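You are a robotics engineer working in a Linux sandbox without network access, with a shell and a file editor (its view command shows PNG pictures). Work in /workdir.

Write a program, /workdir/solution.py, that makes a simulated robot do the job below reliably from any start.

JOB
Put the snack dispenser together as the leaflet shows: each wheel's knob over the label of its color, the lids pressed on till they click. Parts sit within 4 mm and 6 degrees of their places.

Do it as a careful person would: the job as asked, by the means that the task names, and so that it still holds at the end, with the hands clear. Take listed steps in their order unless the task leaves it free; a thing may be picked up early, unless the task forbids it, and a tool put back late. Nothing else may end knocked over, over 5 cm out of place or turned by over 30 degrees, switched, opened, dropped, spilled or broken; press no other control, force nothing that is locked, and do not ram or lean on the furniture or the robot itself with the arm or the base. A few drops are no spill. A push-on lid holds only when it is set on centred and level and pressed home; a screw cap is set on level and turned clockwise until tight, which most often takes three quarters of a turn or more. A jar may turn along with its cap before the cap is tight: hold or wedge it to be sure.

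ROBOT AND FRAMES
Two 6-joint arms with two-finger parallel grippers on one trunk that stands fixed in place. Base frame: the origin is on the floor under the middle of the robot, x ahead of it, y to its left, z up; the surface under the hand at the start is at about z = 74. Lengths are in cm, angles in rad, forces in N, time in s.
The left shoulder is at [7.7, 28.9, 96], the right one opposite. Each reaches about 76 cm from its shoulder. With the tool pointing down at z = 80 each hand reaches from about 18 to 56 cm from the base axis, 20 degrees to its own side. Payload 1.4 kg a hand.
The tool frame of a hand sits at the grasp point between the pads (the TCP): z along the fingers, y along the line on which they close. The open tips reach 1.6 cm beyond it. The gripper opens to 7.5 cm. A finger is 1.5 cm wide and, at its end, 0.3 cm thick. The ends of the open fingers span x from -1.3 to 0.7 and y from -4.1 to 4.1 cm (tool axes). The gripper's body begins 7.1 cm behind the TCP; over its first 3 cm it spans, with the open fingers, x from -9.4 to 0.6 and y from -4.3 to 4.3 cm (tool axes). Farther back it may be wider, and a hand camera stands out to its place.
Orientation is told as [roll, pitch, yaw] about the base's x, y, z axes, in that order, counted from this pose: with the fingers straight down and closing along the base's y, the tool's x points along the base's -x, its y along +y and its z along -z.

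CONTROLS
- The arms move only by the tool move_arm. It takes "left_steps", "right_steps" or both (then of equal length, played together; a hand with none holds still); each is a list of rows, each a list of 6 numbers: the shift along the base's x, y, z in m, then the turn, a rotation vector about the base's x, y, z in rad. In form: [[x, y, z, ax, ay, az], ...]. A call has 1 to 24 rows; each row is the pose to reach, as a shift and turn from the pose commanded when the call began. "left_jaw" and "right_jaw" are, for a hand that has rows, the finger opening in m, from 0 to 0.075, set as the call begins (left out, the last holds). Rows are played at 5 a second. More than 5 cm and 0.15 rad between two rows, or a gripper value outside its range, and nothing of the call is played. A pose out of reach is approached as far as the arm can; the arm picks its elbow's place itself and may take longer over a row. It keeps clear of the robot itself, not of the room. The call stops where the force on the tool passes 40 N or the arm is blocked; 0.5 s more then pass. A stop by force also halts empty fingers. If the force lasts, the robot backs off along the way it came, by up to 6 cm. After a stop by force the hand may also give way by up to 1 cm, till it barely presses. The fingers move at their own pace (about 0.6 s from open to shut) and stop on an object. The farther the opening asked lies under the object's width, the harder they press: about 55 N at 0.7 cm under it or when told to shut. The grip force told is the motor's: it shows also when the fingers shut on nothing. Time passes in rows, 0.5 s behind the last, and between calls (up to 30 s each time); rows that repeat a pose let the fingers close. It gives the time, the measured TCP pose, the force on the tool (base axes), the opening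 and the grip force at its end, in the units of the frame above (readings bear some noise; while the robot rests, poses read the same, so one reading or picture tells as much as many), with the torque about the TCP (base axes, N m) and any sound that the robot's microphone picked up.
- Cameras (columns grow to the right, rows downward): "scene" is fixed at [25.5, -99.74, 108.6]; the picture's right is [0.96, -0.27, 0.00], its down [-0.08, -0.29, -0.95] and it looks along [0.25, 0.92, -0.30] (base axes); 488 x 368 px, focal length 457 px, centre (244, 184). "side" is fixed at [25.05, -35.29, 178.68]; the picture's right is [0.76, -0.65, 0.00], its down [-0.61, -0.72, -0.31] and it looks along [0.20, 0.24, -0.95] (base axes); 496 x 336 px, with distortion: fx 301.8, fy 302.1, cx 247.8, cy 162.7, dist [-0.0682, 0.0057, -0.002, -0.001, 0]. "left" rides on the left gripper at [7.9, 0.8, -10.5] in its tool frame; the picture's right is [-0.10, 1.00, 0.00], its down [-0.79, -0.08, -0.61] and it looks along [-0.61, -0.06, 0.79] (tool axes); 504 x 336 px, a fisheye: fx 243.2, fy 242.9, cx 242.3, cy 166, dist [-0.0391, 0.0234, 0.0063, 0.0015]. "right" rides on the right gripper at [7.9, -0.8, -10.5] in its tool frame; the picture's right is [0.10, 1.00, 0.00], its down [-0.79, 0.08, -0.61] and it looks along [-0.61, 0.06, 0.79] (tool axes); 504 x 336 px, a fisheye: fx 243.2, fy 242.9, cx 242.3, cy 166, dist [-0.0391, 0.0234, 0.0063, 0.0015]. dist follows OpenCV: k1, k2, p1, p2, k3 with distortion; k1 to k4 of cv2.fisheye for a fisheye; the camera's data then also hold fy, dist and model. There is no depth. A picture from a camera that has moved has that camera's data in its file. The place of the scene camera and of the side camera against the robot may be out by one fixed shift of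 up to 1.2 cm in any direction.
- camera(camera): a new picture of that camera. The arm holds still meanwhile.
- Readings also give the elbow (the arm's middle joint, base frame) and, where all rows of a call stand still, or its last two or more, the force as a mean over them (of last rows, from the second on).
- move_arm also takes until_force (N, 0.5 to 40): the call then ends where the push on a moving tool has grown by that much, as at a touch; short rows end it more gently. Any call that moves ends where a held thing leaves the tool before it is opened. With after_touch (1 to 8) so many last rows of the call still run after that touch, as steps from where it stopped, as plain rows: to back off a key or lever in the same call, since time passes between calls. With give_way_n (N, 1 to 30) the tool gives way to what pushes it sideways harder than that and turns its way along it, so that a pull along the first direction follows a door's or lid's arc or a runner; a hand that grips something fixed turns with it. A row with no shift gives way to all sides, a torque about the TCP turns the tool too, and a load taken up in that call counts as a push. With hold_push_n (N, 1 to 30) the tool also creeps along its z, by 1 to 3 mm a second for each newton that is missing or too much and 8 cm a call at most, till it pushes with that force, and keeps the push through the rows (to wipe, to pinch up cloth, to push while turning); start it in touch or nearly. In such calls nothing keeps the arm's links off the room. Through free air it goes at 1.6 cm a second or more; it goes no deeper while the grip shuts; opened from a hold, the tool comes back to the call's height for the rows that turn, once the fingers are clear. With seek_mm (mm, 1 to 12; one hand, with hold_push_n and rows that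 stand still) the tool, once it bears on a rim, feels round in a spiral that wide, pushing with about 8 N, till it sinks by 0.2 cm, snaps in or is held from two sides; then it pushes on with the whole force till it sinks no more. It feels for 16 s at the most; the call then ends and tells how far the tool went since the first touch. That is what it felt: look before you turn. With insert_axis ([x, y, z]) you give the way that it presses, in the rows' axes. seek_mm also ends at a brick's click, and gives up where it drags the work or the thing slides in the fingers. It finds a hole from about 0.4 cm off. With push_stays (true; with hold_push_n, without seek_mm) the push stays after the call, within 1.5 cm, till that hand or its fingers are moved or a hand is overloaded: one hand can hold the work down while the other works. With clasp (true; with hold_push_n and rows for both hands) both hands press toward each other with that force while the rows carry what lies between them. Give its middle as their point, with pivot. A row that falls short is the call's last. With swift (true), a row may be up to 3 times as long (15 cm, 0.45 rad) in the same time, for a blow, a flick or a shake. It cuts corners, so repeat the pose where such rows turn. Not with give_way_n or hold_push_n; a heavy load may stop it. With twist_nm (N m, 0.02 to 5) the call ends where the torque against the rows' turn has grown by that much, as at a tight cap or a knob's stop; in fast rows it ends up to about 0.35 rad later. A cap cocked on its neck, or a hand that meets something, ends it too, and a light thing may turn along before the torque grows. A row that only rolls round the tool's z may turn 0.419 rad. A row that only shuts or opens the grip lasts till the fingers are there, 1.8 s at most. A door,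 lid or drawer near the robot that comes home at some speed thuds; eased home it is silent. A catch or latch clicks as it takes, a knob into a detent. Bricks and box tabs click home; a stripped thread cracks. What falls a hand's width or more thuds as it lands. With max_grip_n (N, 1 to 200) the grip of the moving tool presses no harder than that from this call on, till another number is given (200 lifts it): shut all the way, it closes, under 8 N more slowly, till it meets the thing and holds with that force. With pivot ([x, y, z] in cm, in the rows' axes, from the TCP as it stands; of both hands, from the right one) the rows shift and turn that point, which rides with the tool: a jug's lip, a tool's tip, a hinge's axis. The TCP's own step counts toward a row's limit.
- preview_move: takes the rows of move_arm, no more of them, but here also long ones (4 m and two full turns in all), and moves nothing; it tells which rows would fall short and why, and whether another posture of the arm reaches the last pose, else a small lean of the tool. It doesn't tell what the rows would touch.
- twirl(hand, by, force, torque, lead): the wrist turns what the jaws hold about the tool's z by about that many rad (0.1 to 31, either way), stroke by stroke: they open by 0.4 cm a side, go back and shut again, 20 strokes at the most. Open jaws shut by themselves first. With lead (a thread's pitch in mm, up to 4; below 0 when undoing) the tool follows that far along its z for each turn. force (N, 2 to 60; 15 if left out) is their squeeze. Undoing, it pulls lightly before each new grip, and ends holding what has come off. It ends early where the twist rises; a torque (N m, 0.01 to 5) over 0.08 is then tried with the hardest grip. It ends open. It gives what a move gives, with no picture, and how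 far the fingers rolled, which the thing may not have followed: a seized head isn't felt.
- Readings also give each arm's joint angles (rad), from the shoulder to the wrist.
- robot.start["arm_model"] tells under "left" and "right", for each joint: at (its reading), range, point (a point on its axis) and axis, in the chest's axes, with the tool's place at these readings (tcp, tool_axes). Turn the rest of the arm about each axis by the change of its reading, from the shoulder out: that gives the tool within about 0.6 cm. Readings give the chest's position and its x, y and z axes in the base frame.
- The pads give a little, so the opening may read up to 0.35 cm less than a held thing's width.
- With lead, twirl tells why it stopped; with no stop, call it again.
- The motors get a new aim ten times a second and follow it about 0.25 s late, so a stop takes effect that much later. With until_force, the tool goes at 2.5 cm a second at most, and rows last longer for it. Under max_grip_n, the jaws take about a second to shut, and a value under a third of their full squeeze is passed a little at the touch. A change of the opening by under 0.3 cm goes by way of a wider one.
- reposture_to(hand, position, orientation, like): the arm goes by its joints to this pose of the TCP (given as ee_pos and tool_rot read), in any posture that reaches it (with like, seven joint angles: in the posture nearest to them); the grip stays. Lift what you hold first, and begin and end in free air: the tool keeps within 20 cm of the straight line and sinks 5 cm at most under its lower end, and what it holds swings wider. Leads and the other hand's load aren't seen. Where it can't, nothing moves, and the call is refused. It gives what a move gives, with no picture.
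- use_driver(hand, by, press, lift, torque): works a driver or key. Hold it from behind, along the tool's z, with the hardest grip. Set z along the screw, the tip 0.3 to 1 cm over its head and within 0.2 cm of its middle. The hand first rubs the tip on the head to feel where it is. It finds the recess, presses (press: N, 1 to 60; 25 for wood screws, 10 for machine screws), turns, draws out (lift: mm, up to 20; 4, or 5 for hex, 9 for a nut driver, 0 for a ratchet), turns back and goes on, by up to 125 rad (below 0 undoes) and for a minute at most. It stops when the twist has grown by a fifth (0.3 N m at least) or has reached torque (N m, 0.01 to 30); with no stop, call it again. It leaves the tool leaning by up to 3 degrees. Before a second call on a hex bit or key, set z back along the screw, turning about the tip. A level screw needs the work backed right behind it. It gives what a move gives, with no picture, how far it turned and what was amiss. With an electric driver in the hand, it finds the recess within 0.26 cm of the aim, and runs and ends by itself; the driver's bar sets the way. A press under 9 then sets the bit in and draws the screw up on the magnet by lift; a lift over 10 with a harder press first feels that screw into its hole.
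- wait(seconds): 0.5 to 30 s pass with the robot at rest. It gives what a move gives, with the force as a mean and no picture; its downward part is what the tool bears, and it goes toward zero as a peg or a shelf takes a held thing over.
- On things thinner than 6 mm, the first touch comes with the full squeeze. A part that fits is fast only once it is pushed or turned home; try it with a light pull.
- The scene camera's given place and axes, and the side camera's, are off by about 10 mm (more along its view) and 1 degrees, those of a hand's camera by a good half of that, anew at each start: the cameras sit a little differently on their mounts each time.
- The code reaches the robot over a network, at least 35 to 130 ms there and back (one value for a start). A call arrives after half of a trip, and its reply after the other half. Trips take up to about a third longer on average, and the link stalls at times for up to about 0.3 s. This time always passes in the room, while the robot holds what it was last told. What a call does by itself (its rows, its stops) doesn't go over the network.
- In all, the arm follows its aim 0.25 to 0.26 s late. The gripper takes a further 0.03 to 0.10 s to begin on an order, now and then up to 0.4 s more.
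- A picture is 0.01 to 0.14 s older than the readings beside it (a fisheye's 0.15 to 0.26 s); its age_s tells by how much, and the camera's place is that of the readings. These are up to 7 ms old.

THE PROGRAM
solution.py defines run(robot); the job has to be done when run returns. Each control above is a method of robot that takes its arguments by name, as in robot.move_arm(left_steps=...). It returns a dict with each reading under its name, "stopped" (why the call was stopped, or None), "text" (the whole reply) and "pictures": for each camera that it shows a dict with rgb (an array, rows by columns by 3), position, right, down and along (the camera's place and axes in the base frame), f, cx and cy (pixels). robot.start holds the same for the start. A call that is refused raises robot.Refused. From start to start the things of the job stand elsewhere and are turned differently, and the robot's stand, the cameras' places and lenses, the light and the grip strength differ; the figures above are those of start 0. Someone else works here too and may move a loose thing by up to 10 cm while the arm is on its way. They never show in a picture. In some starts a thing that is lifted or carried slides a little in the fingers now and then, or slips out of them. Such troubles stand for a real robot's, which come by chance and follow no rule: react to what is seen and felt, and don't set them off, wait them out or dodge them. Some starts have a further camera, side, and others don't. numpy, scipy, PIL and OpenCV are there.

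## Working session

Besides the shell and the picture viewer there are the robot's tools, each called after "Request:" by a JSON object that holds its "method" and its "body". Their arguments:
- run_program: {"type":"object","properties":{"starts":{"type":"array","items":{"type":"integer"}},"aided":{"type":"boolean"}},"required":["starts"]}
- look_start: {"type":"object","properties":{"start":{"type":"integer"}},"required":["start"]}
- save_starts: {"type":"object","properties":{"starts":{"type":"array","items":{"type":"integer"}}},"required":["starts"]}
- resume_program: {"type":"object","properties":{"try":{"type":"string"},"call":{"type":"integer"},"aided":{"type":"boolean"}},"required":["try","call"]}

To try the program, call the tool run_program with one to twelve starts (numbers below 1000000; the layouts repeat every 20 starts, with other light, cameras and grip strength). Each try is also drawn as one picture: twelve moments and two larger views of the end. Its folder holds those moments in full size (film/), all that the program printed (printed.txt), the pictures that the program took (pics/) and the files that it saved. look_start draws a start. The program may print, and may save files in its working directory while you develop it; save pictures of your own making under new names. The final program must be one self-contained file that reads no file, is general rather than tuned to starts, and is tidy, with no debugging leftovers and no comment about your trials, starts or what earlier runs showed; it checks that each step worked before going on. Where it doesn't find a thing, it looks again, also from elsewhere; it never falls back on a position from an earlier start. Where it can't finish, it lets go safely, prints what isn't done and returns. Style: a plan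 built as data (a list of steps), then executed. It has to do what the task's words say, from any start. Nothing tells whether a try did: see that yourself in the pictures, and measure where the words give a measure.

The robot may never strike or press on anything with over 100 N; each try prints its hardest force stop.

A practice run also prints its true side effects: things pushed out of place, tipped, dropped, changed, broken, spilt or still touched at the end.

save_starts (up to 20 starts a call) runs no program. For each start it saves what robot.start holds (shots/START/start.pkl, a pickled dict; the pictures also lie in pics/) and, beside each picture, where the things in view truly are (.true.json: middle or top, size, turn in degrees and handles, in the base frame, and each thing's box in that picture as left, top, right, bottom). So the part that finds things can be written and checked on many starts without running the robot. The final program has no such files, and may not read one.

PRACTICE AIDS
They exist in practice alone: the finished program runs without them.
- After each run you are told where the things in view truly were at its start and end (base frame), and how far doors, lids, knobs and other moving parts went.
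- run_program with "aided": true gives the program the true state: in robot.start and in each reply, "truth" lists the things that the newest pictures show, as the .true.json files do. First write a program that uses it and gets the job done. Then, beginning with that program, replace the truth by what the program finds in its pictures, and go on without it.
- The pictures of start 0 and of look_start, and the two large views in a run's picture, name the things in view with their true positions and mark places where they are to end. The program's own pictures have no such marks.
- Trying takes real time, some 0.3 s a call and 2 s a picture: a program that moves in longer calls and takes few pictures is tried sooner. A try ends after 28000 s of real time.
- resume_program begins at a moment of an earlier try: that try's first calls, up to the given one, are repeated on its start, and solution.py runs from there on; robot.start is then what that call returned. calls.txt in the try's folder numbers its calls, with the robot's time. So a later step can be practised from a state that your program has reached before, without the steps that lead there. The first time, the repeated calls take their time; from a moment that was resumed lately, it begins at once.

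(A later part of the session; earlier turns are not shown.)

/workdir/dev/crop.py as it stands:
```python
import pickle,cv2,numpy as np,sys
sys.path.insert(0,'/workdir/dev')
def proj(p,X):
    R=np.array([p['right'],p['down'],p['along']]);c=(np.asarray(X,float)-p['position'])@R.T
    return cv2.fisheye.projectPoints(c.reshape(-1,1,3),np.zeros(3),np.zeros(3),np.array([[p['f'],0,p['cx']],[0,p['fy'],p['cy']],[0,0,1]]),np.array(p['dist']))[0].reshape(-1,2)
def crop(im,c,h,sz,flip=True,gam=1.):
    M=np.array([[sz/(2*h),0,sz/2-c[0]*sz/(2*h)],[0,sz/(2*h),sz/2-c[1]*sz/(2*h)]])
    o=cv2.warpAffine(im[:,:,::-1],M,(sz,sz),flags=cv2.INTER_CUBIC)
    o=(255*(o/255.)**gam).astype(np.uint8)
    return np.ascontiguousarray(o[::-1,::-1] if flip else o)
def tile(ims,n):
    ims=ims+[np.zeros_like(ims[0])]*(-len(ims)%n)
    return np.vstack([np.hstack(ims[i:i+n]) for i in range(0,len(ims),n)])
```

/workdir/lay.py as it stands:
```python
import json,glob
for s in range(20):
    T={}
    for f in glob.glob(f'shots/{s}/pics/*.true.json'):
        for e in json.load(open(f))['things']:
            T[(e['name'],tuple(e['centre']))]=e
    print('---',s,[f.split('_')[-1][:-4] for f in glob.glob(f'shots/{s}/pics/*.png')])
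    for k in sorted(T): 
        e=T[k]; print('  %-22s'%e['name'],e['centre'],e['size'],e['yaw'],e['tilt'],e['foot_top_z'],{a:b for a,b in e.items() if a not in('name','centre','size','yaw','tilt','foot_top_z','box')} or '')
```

```bash
cd /workdir; cat dev/am.py dev/am2.py dev/fing.py; python3 -c "
import pickle
P=pickle.load(open('dev/P.pkl','rb'))
print({k:round(float(v),2) for k,v in P.items()})"; python3 lay.py
```

```text
exec(open('/workdir/dev/vis0.py').read())
from scipy.optimize import least_squares
C=pickle.load(open('cams.pkl','rb'))
def chain(hand,q):
    R=rz(q[0]); o=np.array([6,30*SIDE[hand],96.]); A=[np.array([0,0,1.])]; Pt=[o]; p=o+R@[2,0,0]; A.append(R[:,1]); Pt.append(p)
    R=R@ry(q[1]); p=p+R@[0,0,26.4]; A.append(R[:,1]); Pt.append(p)
    R=R@ry(q[2]); p=p+R@[24.5,0,6]; A.append(R[:,1]); Pt.append(p)
    R=R@ry(q[3]); p=p+R@[7.4,0,0]; A.append(R[:,2]); Pt.append(p); R=R@rz(q[4]); A.append(R[:,0]); Pt.append(p)
    return np.array(A),np.array(Pt),R@rx(q[5])
def grav(hand,q):
    A,Pt,R=chain(hand,q); ms=[(1,1.4,(Pt[1]+Pt[2])/2),(2,1.0,(Pt[2]+Pt[3])/2),(3,.45,(Pt[3]+Pt[4])/2),(4,.4,Pt[4]),(5,.7,Pt[4]+R@[7,0,-.5])]
    return np.array([sum(m*np.cross(c-Pt[j],[0,0,-.0981])@A[j] for k,m,c in ms if k>=j) for j in range(6)])
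if __name__=='__main__':
 for run in ['004_start5','004_start10']:
  L=pickle.load(open(f'../runs/{run}/log.pkl','rb'))
  for h in SIDE:
    D=[]
    for i,l in enumerate(L):
        if (run,i) in C and l['cam']==h:
            q=own_q(h,l['r'][h+'_joint angles']); D.append((i,q,C[(run,i)],grav(h,q),inv(read_pose(l['r'],h))@View(l['pic']).read))
    M=D[0][4]
    def res(x,mode):
        out=[]
        for i,q,T,g,_ in D:
            dq=x[:6].copy()
            if mode>0: dq=dq+x[12:18]*g
            if mode>1: dq=dq+x[18:24]*np.tanh(g/.1)
            out.append(gap(T,fk(h,q+dq)@M@pose(rot(x[9:12]),x[6:9]))*[1,1,1,30,30,30])
        return np.r_[np.ravel(out),x[6:9]*.1,x[9:12]*5,x[12:]*.5]
    for mode in(0,1,2):
        r=least_squares(res,np.zeros(24),args=(mode,),loss='soft_l1',f_scale=.1); e=r.fun[:6*len(D)].reshape(-1,6)
        print(run,h,len(D),mode,'rms',np.sqrt((e**2).mean(0))*[1,1,1,1.9,1.9,1.9],'off',np.degrees(r.x[:6]),'mount',r.x[6:9],np.degrees(r.x[9:12]),'\n     ',np.degrees(r.x[12:])) if mode else print(run,h,'rms0',np.sqrt((e**2).mean(0))*[1,1,1,1.9,1.9,1.9])
    if run=='004_start5' and h=='left':
        Mm=M@pose(rot(r.x[9:12]),r.x[6:9])
        for i,q,T,g,_ in D[:24]:
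            qq=ik(h,T@inv(Mm))
            if qq is not None: print(i,q,np.degrees(qq-q),g)
__name__='x'; exec(open('/workdir/dev/am.py').read())
for run in ['004_start5','004_start10']:
  L=pickle.load(open(f'../runs/{run}/log.pkl','rb'))
  for h in SIDE:
    D=[]
    for i,l in enumerate(L):
        if (run,i) in C and l['cam']==h:
            q=own_q(h,l['r'][h+'_joint angles']); qp=own_q(h,L[i-1]['r'][h+'_joint angles']); D.append((i,q,C[(run,i)],grav(h,q),inv(fk(h,q))@View(l['pic']).read,np.sign(q-qp)))
    Ms=np.array([gap(d[4],D[0][4]) for d in D]); M=twist(D[0][4],Ms.mean(0)); print(run,h,'M sd',Ms.std(0)*[1,1,1,57,57,57],M[:3,3])
    def res(x,mode):
        out=[]; B=pose(None,[6,30*SIDE[h],92])
        for i,q,T,g,_,sg in D:
            dq=x[:6].copy(); E=np.eye(4)
            if 'g' in mode: dq=dq+x[12:18]*g*[1,.1,.1,1,1,1]
            if 's' in mode: dq=dq+x[18:24]*sg
            if 'k' in mode: dq=dq+x[30:36]*q
            if 'c' in mode: dq=dq+x[36:42]*np.sin(q)+x[42:48]*np.cos(q)
            if 'b' in mode: E=B@pose(rot(x[27:30]),x[24:27])@inv(B)
            out.append(gap(T,E@fk(h,q+dq)@M@pose(rot(x[9:12]),x[6:9]))*[1,1,1,30,30,30])
        return np.r_[np.ravel(out),x[6:9]*.1,x[9:12]*5,x[:6]*.5,x[12:24]*.5,x[24:27]*.02,x[27:]*.5]
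    for mode in('g','gs','gk','gb','gbk','gbs','gc'):
        r=least_squares(res,np.zeros(48),args=(mode,),loss='soft_l1',f_scale=.1); e=r.fun[:6*len(D)].reshape(-1,6); x=r.x
        print('  ',mode,'rms',np.median(abs(e),0)*1.48*[1,1,1,1.9,1.9,1.9],*(('\n     off',np.degrees(x[:6]),'mount',x[6:9],np.degrees(x[9:12]),'g',np.degrees(x[12:18]),'\n      base',x[24:27],np.degrees(x[27:30]),'k',np.degrees(x[30:36])) if mode=='gbk' else ()))
exec(open('/workdir/dev/vis0.py').read()); exec(open('/workdir/dev/crop.py').read())
def M0(h):
    s=SIDE[h]; a=unit(np.array([-.6106,-.0598*s,.7897])); r=unit(np.array([-.0975*s,.9952,0])); r=unit(r-a*(r@a)); return pose(np.c_[r,np.cross(a,r),a],(7.91,.78*s,-10.43 if s>0 else -10.51))
G=[]
for run in ['004_start5','004_start10']:
    L=pickle.load(open(f'../runs/{run}/log.pkl','rb'))
    for h in SIDE: G.append((h,[(l['pic'],l['r'][h+'_width']) for l in L[1:] if l['cam']==h and l['tag']=='jaw' and l['r'][h+'_width']>1]))
for s in range(20):
    if s in (5,10): continue
    d=pickle.load(open(f'../shots/{s}/start.pkl','rb'))
    for h in SIDE: G.append((h,[(d['pictures'][h],d[h+'_width'])]))
G=[(h,[(View(p),w) for p,w in g]) for h,g in G]
IN=np.array([(-.7,0,1.5),(-1.9,0,0),(-3.6,0,-1.7),(-6,0,-3.4)]); OUT=np.array([(.55,.35,1.4),(.6,.8,0),(.6,1.3,-1.3),(.6,2.1,-2.7),(.6,2.8,-4.)]); TIP=np.array([(.5,.05,1.6),(.5,.28,1.6)])
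def shape(x,w):
    s=Shape(); X=x.reshape(-1,3)
    for k in(-1,1):
        Y=(X+[0,w/2,0])*[1,k,1]
        for a,b,lit in [(i,i+1,(0,-k,0)) for i in range(3)]+[(i,i+1,(0,k,0)) for i in range(4,8)]+[(9,10,(0,0,1))]:
            for t in ((.15,.38,.62,.85) if a<9 else (.3,.7)): s.rows.append(np.r_[Y[a]+t*(Y[b]-Y[a]),unit(Y[b]-Y[a]),lit,0])
    return s.done()
x0=np.r_[IN,OUT,TIP].ravel(); x=x0.copy(); sg=np.tile([.3,.3,.001],11); sg[1:12:3]=.1; sg[29]=sg[32]=.03
mt=[np.eye(4) for g in G]; I6=np.diag(1/np.array([.35]*3+[.007]*3)**2); N=33+6*len(G)
for it,(R,sig) in enumerate([(20,10),(20,8),(16,6),(12,4),(8,3),(6,2),(4,1.5),(4,1),(3,1),(3,.8),(3,.7),(3,.7)]):
    A=np.zeros((N,N)); b=np.zeros(N); st=[]
    for gi,(h,g) in enumerate(G):
        for v,w in g:
            v.T=M0(h)@mt[gi]; s=shape(x,w); m=samples(v,s,np.eye(4),[]); pos,wt=peaks(v,m,R); e,q=match(pos,wt,np.zeros(len(pos)),sig); q*=4
            J=np.zeros((len(e),N))
            for j in range(33):
                y=x.copy(); y[j]+=1e-4; J[:,j]=((shape(y,w).pts[m['idx']]-m['X'])*m['g']).sum(1)/1e-4
            J[:,33+6*gi:39+6*gi]=-np.c_[m['g']@M0(h)[:3,:3],np.cross(m['X']-v.T[:3,3],m['g'])@M0(h)[:3,:3]]
            A+=(J.T*q)@J/sig**2; b+=(J.T*q)@e/sig**2; st.append(((q*e*e).sum(),q.sum(),len(q)*4))
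        s_=slice(33+6*gi,39+6*gi); A[s_,s_]+=I6; b[s_]-=I6@gap(mt[gi],np.eye(4))
    A[:33,:33]+=np.diag(1/sg**2); b[:33]-=(x-x0)/sg**2; d=np.linalg.solve(A,b); x+=d[:33]
    mt=[twist(T,d[33+6*i:39+6*i]) for i,T in enumerate(mt)]; st=np.sum(st,0)
print(np.sqrt(st[0]/st[1]),st[1]/st[2]); print(x.reshape(-1,3).round(2).tolist()); a=np.array([gap(T,np.eye(4)) for T in mt])*[1,1,1,57,57,57]; print(a[:4]); print(a[::2].mean(0),a[1::2].mean(0),a.std(0))
ims=[]
for gi,k in((1,0),(1,3),(10,0)):
    h,g=G[gi]; v,w=g[k]; ims.append(crop(draw(v,[(shape(x,w),np.eye(4))],[],4)[:,:,::-1],(1000,850),600,600))
cv2.imwrite('../v/a.png',tile(ims,3))
{'f_z0': 0.18, 'b_z0': 0.06, 'b_bev': -0.04, 'k_z0': 0.13, 'c_zb': 0.01, 'n_zb': 0.08, 'f_h': 1.68, 'f_r': 1.6, 'f_sx': 10.8, 'f_sy': 0.01, 'f_R': 1.54, 'f_ri': 1.02, 'f_lx0': 0.66, 'f_lx1': 8.73, 'f_ly0': -6.0, 'f_ly1': -3.52, 'f_hx': 12.94, 'f_hy': 6.42, 'f_top': 3.8, 'f_bev': 0.03, 'b_hx': 12.46, 'b_hy': 2.78, 'b_r': 0.91, 'b_hr': 0.62, 'b_sx': 10.8, 'b_qx': 4.7, 'b_qa': 2.25, 'b_qb': 1.85, 'b_h': 1.6, 'l_r': 0.98, 'l_s': 8.53, 'l_pr': 0.58, 'l_top': 10.48, 'k_hx': 6.49, 'k_hy': 2.8, 'k_h': 2.6, 'c_hx': 2.81, 'c_hy': 2.61, 'c_t': 0.32, 'c_z0': 2.39, 'c_sx': 2.2, 'c_sy': 1.81, 'c_w': 0.55, 'c_zs': 4.61, 'c_ch': 0.5, 'c_top': 8.8, 'n_hx': 4.24, 'n_hy': 2.93, 'n_t': 0.34, 'n_rim': 10.44, 'n_z0': 1.29, 'n_nx': 2.45, 'n_ny': 2.23, 'n_top': 11.2, 'n_bx': 4.2, 'n_by': 2.9, 'n_ix': 2.17, 'n_iy': 1.96, 'n_zi': 1.49, 'd_hx': 4.33, 'd_hy': 3.02, 'd_z0': 0.64, 'd_z1': 0.97, 'd_r': 1.05, 'd_r0': 0.83, 'd_top': 2.52, 'd_px': 3.8, 'd_py': 2.41, 'w_R': 2.1, 'w_p0': -1.19, 'w_p1': 2.93, 'w_k0': -3.67, 'w_k1': -2.4, 'w_kr': 1.31, 'w_ar': 0.24, 'w_t': 0.0, 'w_end': 3.9}
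--- 0 ['scene', 'left', 'right', 'side']
  bridge board           [37.0, -12.7, 74.8] [25.0, 5.6, 1.6] -99.0 0 [74.0, 75.6] 
  canister lid           [35.1, -36.3, 75.3] [8.6, 6.0, 2.7] 77.0 0 [74.0, 76.7] 
  canister lid           [38.7, -52.8, 75.3] [8.6, 6.0, 2.7] -164.0 0 [74.0, 76.7] 
  chute                  [38.7, 30.7, 78.4] [5.6, 5.2, 8.8] 86.0 0 [74.0, 82.8] 
  chute                  [62.2, 19.2, 78.4] [5.6, 5.2, 8.8] -62.0 0 [74.0, 82.8] 
  clear canister         [51.3, 19.4, 79.6] [8.4, 5.8, 11.2] 60.0 0 [74.0, 85.2] 
  clear canister         [75.5, 11.2, 79.6] [8.4, 5.8, 11.2] 46.0 0 [74.0, 85.2] 
  dispenser foot         [55.1, -7.0, 75.9] [26.0, 13.0, 3.8] -115.0 0 [74.0, 77.8] 
  green paddle wheel     [32.9, 9.6, 75.9] [4.2, 7.5, 3.8] -92.0 0 [74.0, 77.8] 
  orange paddle wheel    [33.9, 18.9, 75.6] [3.2, 7.5, 3.2] 101.0 0 [74.0, 77.2] 
  packing block          [46.5, -34.2, 75.3] [13.0, 5.6, 2.6] -111.0 0 [74.0, 76.6] 
  steel leg              [45.3, -37.5, 79.6] [2.0, 2.0, 10.5] -111.0 0 [74.4, 84.9] 
  steel leg              [47.8, -31.0, 79.6] [2.0, 2.0, 10.5] -111.0 0 [74.4, 84.9] 
--- 1 ['scene', 'left', 'right', 'side']
  bridge board           [34.7, -15.4, 74.8] [25.0, 5.6, 1.6] 102.0 0 [74.0, 75.6] 
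  canister lid           [33.0, -40.9, 75.3] [8.6, 6.0, 2.7] 71.0 0 [74.0, 76.7] 
  canister lid           [52.9, -35.9, 75.3] [8.6, 6.0, 2.7] -35.0 0 [74.0, 76.7] 
  chute                  [50.2, 9.5, 78.4] [5.6, 5.2, 8.8] 176.0 0 [74.0, 82.8] 
  chute                  [55.2, 23.6, 78.4] [5.6, 5.2, 8.8] 55.0 0 [74.0, 82.8] 
  clear canister         [42.2, 24.6, 79.6] [8.4, 5.8, 11.2] 170.0 0 [74.0, 85.2] 
  clear canister         [64.6, -9.2, 79.6] [8.4, 5.8, 11.2] 82.0 0 [74.0, 85.2] 
  dispenser foot         [52.0, -14.1, 75.9] [26.0, 13.0, 3.8] -86.0 0 [74.0, 77.8] 
  green paddle wheel     [59.4, 5.1, 75.9] [4.2, 7.5, 3.8] 36.0 0 [74.0, 77.8] 
  orange paddle wheel    [40.1, 11.4, 75.6] [3.2, 7.5, 3.2] -101.0 0 [74.0, 77.2] 
  packing block          [42.3, -37.9, 75.3] [13.0, 5.6, 2.6] -87.0 0 [74.0, 76.6] 
  steel leg              [42.1, -34.4, 79.6] [2.0, 2.0, 10.5] -87.0 0 [74.4, 84.9] 
  steel leg              [42.5, -41.4, 79.6] [2.0, 2.0, 10.5] -87.0 0 [74.4, 84.9] 
--- 2 ['scene', 'left', 'right', 'side']
  bridge board           [29.1, -10.8, 74.8] [25.0, 5.6, 1.6] -95.0 0 [74.0, 75.6] 
  canister lid           [29.4, -30.1, 75.3] [8.6, 6.0, 2.7] -11.0 0 [74.0, 76.7] 
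  canister lid           [36.2, -54.6, 75.3] [8.6, 6.0, 2.7] 105.0 0 [74.0, 76.7] 
  chute                  [44.4, 23.6, 78.4] [5.6, 5.2, 8.8] 159.0 0 [74.0, 82.8] 
  chute                  [71.0, 21.3, 78.4] [5.6, 5.2, 8.8] 0.0 0 [74.0, 82.8] 
  clear canister         [57.4, 32.2, 79.6] [8.4, 5.8, 11.2] -104.0 0 [74.0, 85.2] 
  clear canister         [60.3, 9.3, 79.6] [8.4, 5.8, 11.2] 145.0 0 [74.0, 85.2] 
  dispenser foot         [52.8, -9.5, 75.9] [26.0, 13.0, 3.8] -150.0 0 [74.0, 77.8] 
  green paddle wheel     [28.0, 13.9, 75.9] [4.2, 7.5, 3.8] 15.0 0 [74.0, 77.8] 
  orange paddle wheel    [36.4, 13.3, 75.6] [3.2, 7.5, 3.2] -87.0 0 [74.0, 77.2] 
  packing block          [47.6, -32.9, 75.3] [13.0, 5.6, 2.6] -72.0 0 [74.0, 76.6] 
  steel leg              [46.5, -29.6, 79.6] [2.0, 2.0, 10.5] -72.0 0 [74.4, 84.9] 
  steel leg              [48.7, -36.2, 79.6] [2.0, 2.0, 10.5] -72.0 0 [74.4, 84.9] 
--- 3 ['scene', 'left', 'right', 'side']
  bridge board           [28.4, -9.5, 74.8] [25.0, 5.6, 1.6] -110.0 0 [74.0, 75.6] 
  canister lid           [31.8, -29.0, 75.3] [8.6, 6.0, 2.7] 176.0 0 [74.0, 76.7] 
  canister lid           [37.8, -40.8, 75.3] [8.6, 6.0, 2.7] 74.0 0 [74.0, 76.7] 
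  chute                  [23.7, 33.5, 78.4] [5.6, 5.2, 8.8] 22.0 0 [74.0, 82.8] 
  chute                  [43.1, 36.6, 78.4] [5.6, 5.2, 8.8] 174.0 0 [74.0, 82.8] 
  clear canister         [51.0, 26.4, 79.6] [8.4, 5.8, 11.2] 1.0 0 [74.0, 85.2] 
  clear canister         [61.8, 39.5, 79.6] [8.4, 5.8, 11.2] -18.0 0 [74.0, 85.2] 
  dispenser foot         [53.8, 3.4, 75.9] [26.0, 13.0, 3.8] -98.0 0 [74.0, 77.8] 
  green paddle wheel     [35.2, 19.0, 75.9] [4.2, 7.5, 3.8] 176.0 0 [74.0, 77.8] 
  leaflet                [75.9, -4.9, 87.3] [42.0, 19.3, 26.5] -86.0 0 [74.0, 100.5] 
  orange paddle wheel    [39.5, 45.2, 75.6] [3.2, 7.5, 3.2] 132.0 0 [74.0, 77.2] 
  packing block          [49.5, -22.2, 75.3] [13.0, 5.6, 2.6] -62.0 0 [74.0, 76.6] 
  steel leg              [47.9, -19.1, 79.6] [2.0, 2.0, 10.5] -62.0 0 [74.4, 84.9] 
  steel leg              [51.2, -25.3, 79.6] [2.0, 2.0, 10.5] -62.0 0 [74.4, 84.9] 
--- 4 ['scene', 'left', 'right', 'side']
  bridge board           [26.5, -4.4, 74.8] [25.0, 5.6, 1.6] 78.0 0 [74.0, 75.6] 
  canister lid           [27.9, -29.4, 75.3] [8.6, 6.0, 2.7] -124.0 0 [74.0, 76.7] 
  canister lid           [40.1, -26.2, 75.3] [8.6, 6.0, 2.7] 41.0 0 [74.0, 76.7] 
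  chute                  [25.6, 22.1, 78.4] [5.6, 5.2, 8.8] -85.0 0 [74.0, 82.8] 
  chute                  [36.6, 17.6, 78.4] [5.6, 5.2, 8.8] -115.0 0 [74.0, 82.8] 
  clear canister         [47.0, 23.2, 79.6] [8.4, 5.8, 11.2] -46.0 0 [74.0, 85.2] 
  clear canister         [58.7, 55.8, 79.6] [8.4, 5.8, 11.2] 4.0 0 [74.0, 85.2] 
  dispenser foot         [49.5, 5.0, 75.9] [26.0, 13.0, 3.8] 180.0 0 [74.0, 77.8] 
  green paddle wheel     [59.4, 24.5, 75.9] [4.2, 7.5, 3.8] 8.0 0 [74.0, 77.8] 
  orange paddle wheel    [37.6, 43.5, 75.6] [3.2, 7.5, 3.2] 0.0 0 [74.0, 77.2] 
  packing block          [45.9, -9.9, 75.3] [13.0, 5.6, 2.6] -91.0 0 [74.0, 76.6] 
  steel leg              [45.8, -13.4, 79.6] [2.0, 2.0, 10.5] -91.0 0 [74.4, 84.9] 
  steel leg              [46.0, -6.4, 79.6] [2.0, 2.0, 10.5] -91.0 0 [74.4, 84.9] 
--- 5 ['scene', 'left', 'right', 'side']
  bridge board           [32.3, -5.9, 74.8] [25.0, 5.6, 1.6] -93.0 0 [74.0, 75.6] 
  canister lid           [35.6, -26.1, 75.3] [8.6, 6.0, 2.7] 43.0 0 [74.0, 76.7] 
  canister lid           [38.6, -42.7, 75.3] [8.6, 6.0, 2.7] 23.0 0 [74.0, 76.7] 
  chute                  [34.6, 38.8, 78.4] [5.6, 5.2, 8.8] -166.0 0 [74.0, 82.8] 
  chute                  [55.7, 25.6, 78.4] [5.6, 5.2, 8.8] 147.0 0 [74.0, 82.8] 
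  clear canister         [43.8, 29.7, 79.6] [8.4, 5.8, 11.2] 112.0 0 [74.0, 85.2] 
  clear canister         [66.9, 32.5, 79.6] [8.4, 5.8, 11.2] 11.0 0 [74.0, 85.2] 
  dispenser foot         [46.0, -1.0, 75.9] [26.0, 13.0, 3.8] -87.0 0 [74.0, 77.8] 
  green paddle wheel     [31.5, 13.4, 75.9] [4.2, 7.5, 3.8] 126.0 0 [74.0, 77.8] 
  orange paddle wheel    [61.6, 15.1, 75.6] [3.2, 7.5, 3.2] 139.0 0 [74.0, 77.2] 
  packing block          [50.6, -23.7, 75.3] [13.0, 5.6, 2.6] -61.0 0 [74.0, 76.6] 
  steel leg              [48.9, -20.6, 79.6] [2.0, 2.0, 10.5] -61.0 0 [74.4, 84.9] 
  steel leg              [52.3, -26.7, 79.6] [2.0, 2.0, 10.5] -61.0 0 [74.4, 84.9] 
--- 6 ['scene', 'left', 'right', 'side']
  bridge board           [38.6, -7.2, 74.8] [25.0, 5.6, 1.6] -91.0 0 [74.0, 75.6] 
  candy chimney          [42.5, 81.5, 76.0] [3.2, 2.2, 4.1] -90.0 0 [74.0, 78.1] 
  canister lid           [54.9, -47.6, 75.3] [8.6, 6.0, 2.7] -86.0 0 [74.0, 76.7] 
  canister lid           [56.6, -30.0, 75.3] [8.6, 6.0, 2.7] -142.0 0 [74.0, 76.7] 
  chute                  [41.2, 34.5, 78.4] [5.6, 5.2, 8.8] 50.0 0 [74.0, 82.8] 
  chute                  [44.4, 24.2, 78.4] [5.6, 5.2, 8.8] 52.0 0 [74.0, 82.8] 
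< truncated lines 194-198 >
... [74.0, 77.2] 
  packing block          [45.1, -30.8, 75.3] [13.0, 5.6, 2.6] -97.0 0 [74.0, 76.6] 
  steel leg              [44.6, -34.3, 79.6] [2.0, 2.0, 10.5] -97.0 0 [74.4, 84.9] 
  steel leg              [45.5, -27.3, 79.6] [2.0, 2.0, 10.5] -97.0 0 [74.4, 84.9] 
--- 7 ['scene', 'left', 'right', 'side']
  bridge board           [30.5, -14.1, 74.8] [25.0, 5.6, 1.6] -86.0 0 [74.0, 75.6] 
  canister lid           [30.2, -38.8, 75.3] [8.6, 6.0, 2.7] -157.0 0 [74.0, 76.7] 
  canister lid           [56.2, -18.2, 75.3] [8.6, 6.0, 2.7] -77.0 0 [74.0, 76.7] 
  chute                  [28.8, 22.8, 78.4] [5.6, 5.2, 8.8] 149.0 0 [74.0, 82.8] 
  chute                  [48.8, 29.6, 78.4] [5.6, 5.2, 8.8] 73.0 0 [74.0, 82.8] 
  clear canister         [42.8, 15.3, 79.6] [8.4, 5.8, 11.2] 66.0 0 [74.0, 85.2] 
  clear canister         [61.6, 28.0, 79.6] [8.4, 5.8, 11.2] 107.0 0 [74.0, 85.2] 
  dispenser foot         [53.1, -1.6, 75.9] [26.0, 13.0, 3.8] -177.0 0 [74.0, 77.8] 
  green paddle wheel     [31.3, 35.8, 75.9] [4.2, 7.5, 3.8] -119.0 0 [74.0, 77.8] 
  orange paddle wheel    [53.5, 14.2, 75.6] [3.2, 7.5, 3.2] -12.0 0 [74.0, 77.2] 
  packing block          [41.7, -32.5, 75.3] [13.0, 5.6, 2.6] -99.0 0 [74.0, 76.6] 
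  steel leg              [41.1, -36.0, 79.6] [2.0, 2.0, 10.5] -99.0 0 [74.4, 84.9] 
  steel leg              [42.2, -29.1, 79.6] [2.0, 2.0, 10.5] -99.0 0 [74.4, 84.9] 
--- 8 ['scene', 'left', 'right', 'side']
  bridge board           [33.1, -11.8, 74.8] [25.0, 5.6, 1.6] 95.0 0 [74.0, 75.6] 
  canister lid           [51.9, -44.2, 75.3] [8.6, 6.0, 2.7] 71.0 0 [74.0, 76.7] 
  canister lid           [60.2, -27.7, 75.3] [8.6, 6.0, 2.7] -24.0 0 [74.0, 76.7] 
  chute                  [32.2, 36.6, 78.4] [5.6, 5.2, 8.8] 0.0 0 [74.0, 82.8] 
  chute                  [50.8, 23.9, 78.4] [5.6, 5.2, 8.8] 118.0 0 [74.0, 82.8] 
  clear canister         [43.7, 37.1, 79.6] [8.4, 5.8, 11.2] -7.0 0 [74.0, 85.2] 
  clear canister         [66.5, 22.7, 79.6] [8.4, 5.8, 11.2] 155.0 0 [74.0, 85.2] 
  dispenser foot         [55.7, 3.2, 75.9] [26.0, 13.0, 3.8] -165.0 0 [74.0, 77.8] 
  green paddle wheel     [41.5, 17.7, 75.9] [4.2, 7.5, 3.8] 79.0 0 [74.0, 77.8] 
  orange paddle wheel    [70.0, 32.3, 75.6] [3.2, 7.5, 3.2] 92.0 0 [74.0, 77.2] 
  packing block          [45.5, -23.3, 75.3] [13.0, 5.6, 2.6] -118.0 0 [74.0, 76.6] 
  steel leg              [43.9, -26.4, 79.6] [2.0, 2.0, 10.5] -118.0 0 [74.4, 84.9] 
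  steel leg              [47.1, -20.2, 79.6] [2.0, 2.0, 10.5] -118.0 0 [74.4, 84.9] 
--- 9 ['scene', 'left', 'right', 'side']
  bridge board           [36.5, 2.7, 74.8] [25.0, 5.6, 1.6] 70.0 0 [74.0, 75.6] 
  canister lid           [38.6, -19.9, 75.3] [8.6, 6.0, 2.7] -69.0 0 [74.0, 76.7] 
  canister lid           [39.7, -32.5, 75.3] [8.6, 6.0, 2.7] 114.0 0 [74.0, 76.7] 
  chute                  [46.6, 49.9, 78.4] [5.6, 5.2, 8.8] -175.0 0 [74.0, 82.8] 
  chute                  [52.0, 28.6, 78.4] [5.6, 5.2, 8.8] -154.0 0 [74.0, 82.8] 
  clear canister         [66.2, 31.1, 79.6] [8.4, 5.8, 11.2] 88.0 0 [74.0, 85.2] 
  clear canister         [67.1, 13.8, 79.6] [8.4, 5.8, 11.2] 128.0 0 [74.0, 85.2] 
  dispenser foot         [52.0, 8.5, 75.9] [26.0, 13.0, 3.8] -91.0 0 [74.0, 77.8] 
  green paddle wheel     [41.0, 38.8, 75.9] [4.2, 7.5, 3.8] -177.0 0 [74.0, 77.8] 
  orange paddle wheel    [50.9, 39.9, 75.6] [3.2, 7.5, 3.2] 172.0 0 [74.0, 77.2] 
  packing block          [55.7, -13.8, 75.3] [13.0, 5.6, 2.6] -63.0 0 [74.0, 76.6] 
  steel leg              [54.1, -10.7, 79.6] [2.0, 2.0, 10.5] -63.0 0 [74.4, 84.9] 
  steel leg              [57.3, -16.9, 79.6] [2.0, 2.0, 10.5] -63.0 0 [74.4, 84.9] 
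--- 10 ['scene', 'left', 'right', 'side']
  bridge board           [29.7, 4.8, 74.8] [25.0, 5.6, 1.6] -96.0 0 [74.0, 75.6] 
  canister lid           [33.2, -26.2, 75.3] [8.6, 6.0, 2.7] 16.0 0 [74.0, 76.7] 
  canister lid           [45.0, -44.2, 75.3] [8.6, 6.0, 2.7] -153.0 0 [74.0, 76.7] 
  chute                  [33.6, 42.0, 78.4] [5.6, 5.2, 8.8] 13.0 0 [74.0, 82.8] 
  chute                  [45.7, 22.1, 78.4] [5.6, 5.2, 8.8] -119.0 0 [74.0, 82.8] 
  clear canister         [56.5, 17.7, 79.6] [8.4, 5.8, 11.2] 114.0 0 [74.0, 85.2] 
  clear canister         [57.9, 35.7, 79.6] [8.4, 5.8, 11.2] 54.0 0 [74.0, 85.2] 
  dispenser foot         [49.9, 0.6, 75.9] [26.0, 13.0, 3.8] -164.0 0 [74.0, 77.8] 
  green paddle wheel     [37.7, 29.1, 75.9] [4.2, 7.5, 3.8] -4.0 0 [74.0, 77.8] 
  orange paddle wheel    [26.7, 24.1, 75.6] [3.2, 7.5, 3.2] -64.0 0 [74.0, 77.2] 
  packing block          [45.8, -22.3, 75.3] [13.0, 5.6, 2.6] -78.0 0 [74.0, 76.6] 
  steel leg              [45.1, -18.9, 79.6] [2.0, 2.0, 10.5] -78.0 0 [74.4, 84.9] 
  steel leg              [46.6, -25.8, 79.6] [2.0, 2.0, 10.5] -78.0 0 [74.4, 84.9] 
--- 11 ['scene', 'left', 'right', 'side']
  bridge board           [31.8, -3.8, 74.8] [25.0, 5.6, 1.6] -91.0 0 [74.0, 75.6] 
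  candy chimney          [32.5, 81.5, 76.0] [3.2, 2.2, 4.1] -90.0 0 [74.0, 78.1] 
  canister lid           [33.5, -44.0, 75.3] [8.6, 6.0, 2.7] -170.0 0 [74.0, 76.7] 
  canister lid           [39.3, -30.2, 75.3] [8.6, 6.0, 2.7] 162.0 0 [74.0, 76.7] 
  chute                  [59.5, 0.3, 78.4] [5.6, 5.2, 8.8] -147.0 0 [74.0, 82.8] 
  chute                  [67.0, 30.5, 78.4] [5.6, 5.2, 8.8] 72.0 0 [74.0, 82.8] 
  clear canister         [35.3, 33.0, 79.6] [8.4, 5.8, 11.2] -96.0 0 [74.0, 85.2] 
  clear canister         [61.6, 10.9, 79.6] [8.4, 5.8, 11.2] -86.0 0 [74.0, 85.2] 
  dispenser foot         [50.0, -12.2, 75.9] [26.0, 13.0, 3.8] -1.0 0 [74.0, 77.8] 
  green paddle wheel     [43.0, 16.1, 75.9] [4.2, 7.5, 3.8] -85.0 0 [74.0, 77.8] 
  orange paddle wheel    [51.6, 28.4, 75.6] [3.2, 7.5, 3.2] -176.0 0 [74.0, 77.2] 
  packing block          [55.6, -32.7, 75.3] [13.0, 5.6, 2.6] -78.0 0 [74.0, 76.6] 
  steel leg              [54.9, -29.3, 79.6] [2.0, 2.0, 10.5] -78.0 0 [74.4, 84.9] 
  steel leg              [56.4, -36.2, 79.6] [2.0, 2.0, 10.5] -78.0 0 [74.4, 84.9] 
--- 12 ['scene', 'left', 'right', 'side']
  bridge board           [31.9, -0.4, 74.8] [25.0, 5.6, 1.6] -103.0 0 [74.0, 75.6] 
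  canister lid           [35.4, -36.1, 75.3] [8.6, 6.0, 2.7] -170.0 0 [74.0, 76.7] 
  canister lid           [40.0, -21.8, 75.3] [8.6, 6.0, 2.7] -2.0 0 [74.0, 76.7] 
  chute                  [30.8, 21.4, 78.4] [5.6, 5.2, 8.8] -160.0 0 [74.0, 82.8] 
  chute                  [40.9, 43.6, 78.4] [5.6, 5.2, 8.8] 84.0 0 [74.0, 82.8] 
  clear canister         [45.5, 29.6, 79.6] [8.4, 5.8, 11.2] -92.0 0 [74.0, 85.2] 
  clear canister         [63.1, 33.9, 79.6] [8.4, 5.8, 11.2] -37.0 0 [74.0, 85.2] 
  dispenser foot         [47.3, -3.2, 75.9] [26.0, 13.0, 3.8] -85.0 0 [74.0, 77.8] 
  green paddle wheel     [62.0, -5.1, 75.9] [4.2, 7.5, 3.8] -89.0 0 [74.0, 77.8] 
  orange paddle wheel    [63.8, 20.8, 75.6] [3.2, 7.5, 3.2] 27.0 0 [74.0, 77.2] 
  packing block          [53.6, -26.0, 75.3] [13.0, 5.6, 2.6] -72.0 0 [74.0, 76.6] 
  steel leg              [52.5, -22.7, 79.6] [2.0, 2.0, 10.5] -72.0 0 [74.4, 84.9] 
  steel leg              [54.6, -29.4, 79.6] [2.0, 2.0, 10.5] -72.0 0 [74.4, 84.9] 
--- 13 ['scene', 'left', 'right', 'side']
  bridge board           [29.8, -3.6, 74.8] [25.0, 5.6, 1.6] -95.0 0 [74.0, 75.6] 
  canister lid           [34.7, -42.8, 75.3] [8.6, 6.0, 2.7] 34.0 0 [74.0, 76.7] 
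  canister lid           [36.7, -31.4, 75.3] [8.6, 6.0, 2.7] -81.0 0 [74.0, 76.7] 
  chute                  [42.7, 40.9, 78.4] [5.6, 5.2, 8.8] -141.0 0 [74.0, 82.8] 
  chute                  [61.4, 31.5, 78.4] [5.6, 5.2, 8.8] 96.0 0 [74.0, 82.8] 
  clear canister         [48.3, 8.4, 79.6] [8.4, 5.8, 11.2] -59.0 0 [74.0, 85.2] 
  clear canister         [61.1, 17.1, 79.6] [8.4, 5.8, 11.2] -129.0 0 [74.0, 85.2] 
  dispenser foot         [52.6, -6.8, 75.9] [26.0, 13.0, 3.8] -5.0 0 [74.0, 77.8] 
  green paddle wheel     [36.5, 21.5, 75.9] [4.2, 7.5, 3.8] 150.0 0 [74.0, 77.8] 
  orange paddle wheel    [31.9, 35.3, 75.6] [3.2, 7.5, 3.2] 144.0 0 [74.0, 77.2] 
  packing block          [46.1, -25.9, 75.3] [13.0, 5.6, 2.6] -100.0 0 [74.0, 76.6] 
  steel leg              [45.5, -29.3, 79.6] [2.0, 2.0, 10.5] -100.0 0 [74.4, 84.9] 
  steel leg              [46.8, -22.4, 79.6] [2.0, 2.0, 10.5] -100.0 0 [74.4, 84.9] 
--- 14 ['scene', 'left', 'right', 'side']
  bridge board           [24.2, -15.0, 74.8] [25.0, 5.6, 1.6] -98.0 0 [74.0, 75.6] 
  canister lid           [29.3, -35.3, 75.3] [8.6, 6.0, 2.7] 143.0 0 [74.0, 76.7] 
  canister lid           [37.2, -48.0, 75.3] [8.6, 6.0, 2.7] -77.0 0 [74.0, 76.7] 
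  chute                  [29.0, 30.8, 78.4] [5.6, 5.2, 8.8] 160.0 0 [74.0, 82.8] 
  chute                  [42.1, 13.2, 78.4] [5.6, 5.2, 8.8] -133.0 0 [74.0, 82.8] 
  clear canister         [52.9, 11.5, 79.6] [8.4, 5.8, 11.2] -71.0 0 [74.0, 85.2] 
  clear canister         [62.8, 33.0, 79.6] [8.4, 5.8, 11.2] -47.0 0 [74.0, 85.2] 
  dispenser foot         [45.6, -9.4, 75.9] [26.0, 13.0, 3.8] -34.0 0 [74.0, 77.8] 
  green paddle wheel     [31.0, 21.3, 75.9] [4.2, 7.5, 3.8] -133.0 0 [74.0, 77.8] 
  orange paddle wheel    [50.5, 30.0, 75.6] [3.2, 7.5, 3.2] -90.0 0 [74.0, 77.2] 
  packing block          [52.7, -33.0, 75.3] [13.0, 5.6, 2.6] -86.0 0 [74.0, 76.6] 
  steel leg              [52.5, -29.5, 79.6] [2.0, 2.0, 10.5] -86.0 0 [74.4, 84.9] 
  steel leg              [52.9, -36.4, 79.6] [2.0, 2.0, 10.5] -86.0 0 [74.4, 84.9] 
--- 15 ['scene', 'left', 'right', 'side']
  bridge board           [29.5, -6.3, 74.8] [25.0, 5.6, 1.6] -101.0 0 [74.0, 75.6] 
  canister lid           [33.4, -28.6, 75.3] [8.6, 6.0, 2.7] -58.0 0 [74.0, 76.7] 
  canister lid           [56.4, -21.9, 75.3] [8.6, 6.0, 2.7] 73.0 0 [74.0, 76.7] 
  chute                  [34.0, 18.7, 78.4] [5.6, 5.2, 8.8] -37.0 0 [74.0, 82.8] 
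  chute                  [47.7, 19.5, 78.4] [5.6, 5.2, 8.8] 146.0 0 [74.0, 82.8] 
  clear canister         [58.8, 3.8, 79.6] [8.4, 5.8, 11.2] -165.0 0 [74.0, 85.2] 
  clear canister         [72.3, 28.1, 79.6] [8.4, 5.8, 11.2] 103.0 0 [74.0, 85.2] 
  dispenser foot         [44.3, -1.2, 75.9] [26.0, 13.0, 3.8] 83.0 0 [74.0, 77.8] 
  green paddle wheel     [44.6, 30.5, 75.9] [4.2, 7.5, 3.8] -85.0 0 [74.0, 77.8] 
  orange paddle wheel    [50.5, 41.4, 75.6] [3.2, 7.5, 3.2] -84.0 0 [74.0, 77.2] 
  packing block          [44.0, -26.0, 75.3] [13.0, 5.6, 2.6] -90.0 0 [74.0, 76.6] 
  steel leg              [44.0, -29.5, 79.6] [2.0, 2.0, 10.5] -90.0 0 [74.4, 84.9] 
  steel leg              [44.0, -22.5, 79.6] [2.0, 2.0, 10.5] -90.0 0 [74.4, 84.9] 
--- 16 ['scene', 'left', 'right', 'side']
  bridge board           [29.3, 9.7, 74.8] [25.0, 5.6, 1.6] 92.0 0 [74.0, 75.6] 
  canister lid           [32.2, -10.8, 75.3] [8.6, 6.0, 2.7] -62.0 0 [74.0, 76.7] 
  canister lid           [35.0, -41.5, 75.3] [8.6, 6.0, 2.7] -14.0 0 [74.0, 76.7] 
  chute                  [45.4, 28.7, 78.4] [5.6, 5.2, 8.8] 84.0 0 [74.0, 82.8] 
  chute                  [50.3, 12.3, 78.4] [5.6, 5.2, 8.8] -103.0 0 [74.0, 82.8] 
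  clear canister         [62.5, 16.8, 79.6] [8.4, 5.8, 11.2] -60.0 0 [74.0, 85.2] 
  clear canister         [74.5, 16.9, 79.6] [8.4, 5.8, 11.2] -12.0 0 [74.0, 85.2] 
  dispenser foot         [53.6, -4.3, 75.9] [26.0, 13.0, 3.8] -7.0 0 [74.0, 77.8] 
  green paddle wheel     [49.2, 37.6, 75.9] [4.2, 7.5, 3.8] -133.0 0 [74.0, 77.8] 
  orange paddle wheel    [34.9, 29.1, 75.6] [3.2, 7.5, 3.2] 118.0 0 [74.0, 77.2] 
  packing block          [38.7, -26.6, 75.3] [13.0, 5.6, 2.6] -94.0 0 [74.0, 76.6] 
  steel leg              [38.5, -30.1, 79.6] [2.0, 2.0, 10.5] -94.0 0 [74.4, 84.9] 
  steel leg              [38.9, -23.1, 79.6] [2.0, 2.0, 10.5] -94.0 0 [74.4, 84.9] 
--- 17 ['scene', 'left', 'right', 'side']
  bridge board           [30.5, -5.7, 74.8] [25.0, 5.6, 1.6] -105.0 0 [74.0, 75.6] 
  canister lid           [32.6, -29.8, 75.3] [8.6, 6.0, 2.7] 109.0 0 [74.0, 76.7] 
  canister lid           [49.7, -52.9, 75.3] [8.6, 6.0, 2.7] -168.0 0 [74.0, 76.7] 
  chute                  [42.7, 30.7, 78.4] [5.6, 5.2, 8.8] -47.0 0 [74.0, 82.8] 
  chute                  [61.3, -12.9, 78.4] [5.6, 5.2, 8.8] -163.0 0 [74.0, 82.8] 
  clear canister         [47.3, 15.4, 79.6] [8.4, 5.8, 11.2] 33.0 0 [74.0, 85.2] 
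  clear canister         [67.6, 28.9, 79.6] [8.4, 5.8, 11.2] 69.0 0 [74.0, 85.2] 
  dispenser foot         [46.7, -8.8, 75.9] [26.0, 13.0, 3.8] -80.0 0 [74.0, 77.8] 
  green paddle wheel     [32.5, 12.6, 75.9] [4.2, 7.5, 3.8] 112.0 0 [74.0, 77.8] 
  orange paddle wheel    [28.3, 24.9, 75.6] [3.2, 7.5, 3.2] -9.0 0 [74.0, 77.2] 
  packing block          [49.0, -32.0, 75.3] [13.0, 5.6, 2.6] -87.0 0 [74.0, 76.6] 
  steel leg              [48.8, -28.5, 79.6] [2.0, 2.0, 10.5] -87.0 0 [74.4, 84.9] 
  steel leg              [49.2, -35.5, 79.6] [2.0, 2.0, 10.5] -87.0 0 [74.4, 84.9] 
--- 18 ['scene', 'left', 'right', 'side']
  bridge board           [37.7, 2.6, 74.8] [25.0, 5.6, 1.6] -90.0 0 [74.0, 75.6] 
  candy chimney          [37.5, 91.5, 76.0] [3.2, 2.2, 4.1] -90.0 0 [74.0, 78.1] 
  canister lid           [53.5, -34.0, 75.3] [8.6, 6.0, 2.7] -142.0 0 [74.0, 76.7] 
  canister lid           [59.4, -20.0, 75.3] [8.6, 6.0, 2.7] -172.0 0 [74.0, 76.7] 
  chute                  [49.1, 31.2, 78.4] [5.6, 5.2, 8.8] -162.0 0 [74.0, 82.8] 
  chute                  [52.7, 20.9, 78.4] [5.6, 5.2, 8.8] -162.0 0 [74.0, 82.8] 
  clear canister         [51.5, 48.6, 79.6] [8.4, 5.8, 11.2] -33.0 0 [74.0, 85.2] 
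  clear canister         [60.6, 31.2, 79.6] [8.4, 5.8, 11.2] -159.0 0 [74.0, 85.2] 
  dispenser foot         [54.1, 1.7, 75.9] [26.0, 13.0, 3.8] -91.0 0 [74.0, 77.8] 
  green paddle wheel     [41.5, 23.4, 75.9] [4.2, 7.5, 3.8] -4.0 0 [74.0, 77.8] 
  orange paddle wheel    [34.6, 36.3, 75.6] [3.2, 7.5, 3.2] -6.0 0 [74.0, 77.2] 
  packing block          [46.7, -19.8, 75.3] [13.0, 5.6, 2.6] -86.0 0 [74.0, 76.6] 
  steel leg              [46.5, -16.4, 79.6] [2.0, 2.0, 10.5] -86.0 0 [74.4, 84.9] 
  steel leg              [47.0, -23.3, 79.6] [2.0, 2.0, 10.5] -86.0 0 [74.4, 84.9] 
--- 19 ['scene', 'left', 'right', 'side']
  bridge board           [38.0, 2.7, 74.8] [25.0, 5.6, 1.6] -81.0 0 [74.0, 75.6] 
  canister lid           [35.2, -21.3, 75.3] [8.6, 6.0, 2.7] -125.0 0 [74.0, 76.7] 
  canister lid           [39.2, -42.0, 75.3] [8.6, 6.0, 2.7] -158.0 0 [74.0, 76.7] 
  chute                  [30.8, 40.6, 78.4] [5.6, 5.2, 8.8] 150.0 0 [74.0, 82.8] 
  chute                  [37.8, 29.7, 78.4] [5.6, 5.2, 8.8] 2.0 0 [74.0, 82.8] 
  clear canister         [50.1, 35.8, 79.6] [8.4, 5.8, 11.2] 10.0 0 [74.0, 85.2] 
  clear canister         [53.2, 24.7, 79.6] [8.4, 5.8, 11.2] 74.0 0 [74.0, 85.2] 
  dispenser foot         [53.0, 3.8, 75.9] [26.0, 13.0, 3.8] -89.0 0 [74.0, 77.8] 
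  green paddle wheel     [29.2, 26.0, 75.9] [4.2, 7.5, 3.8] 140.0 0 [74.0, 77.8] 
  orange paddle wheel    [41.2, 50.0, 75.6] [3.2, 7.5, 3.2] -34.0 0 [74.0, 77.2] 
  packing block          [54.9, -24.7, 75.3] [13.0, 5.6, 2.6] -98.0 0 [74.0, 76.6] 
  steel leg              [54.4, -28.2, 79.6] [2.0, 2.0, 10.5] -98.0 0 [74.4, 84.9] 
  steel leg              [55.4, -21.2, 79.6] [2.0, 2.0, 10.5] -98.0 0 [74.4, 84.9] 
```

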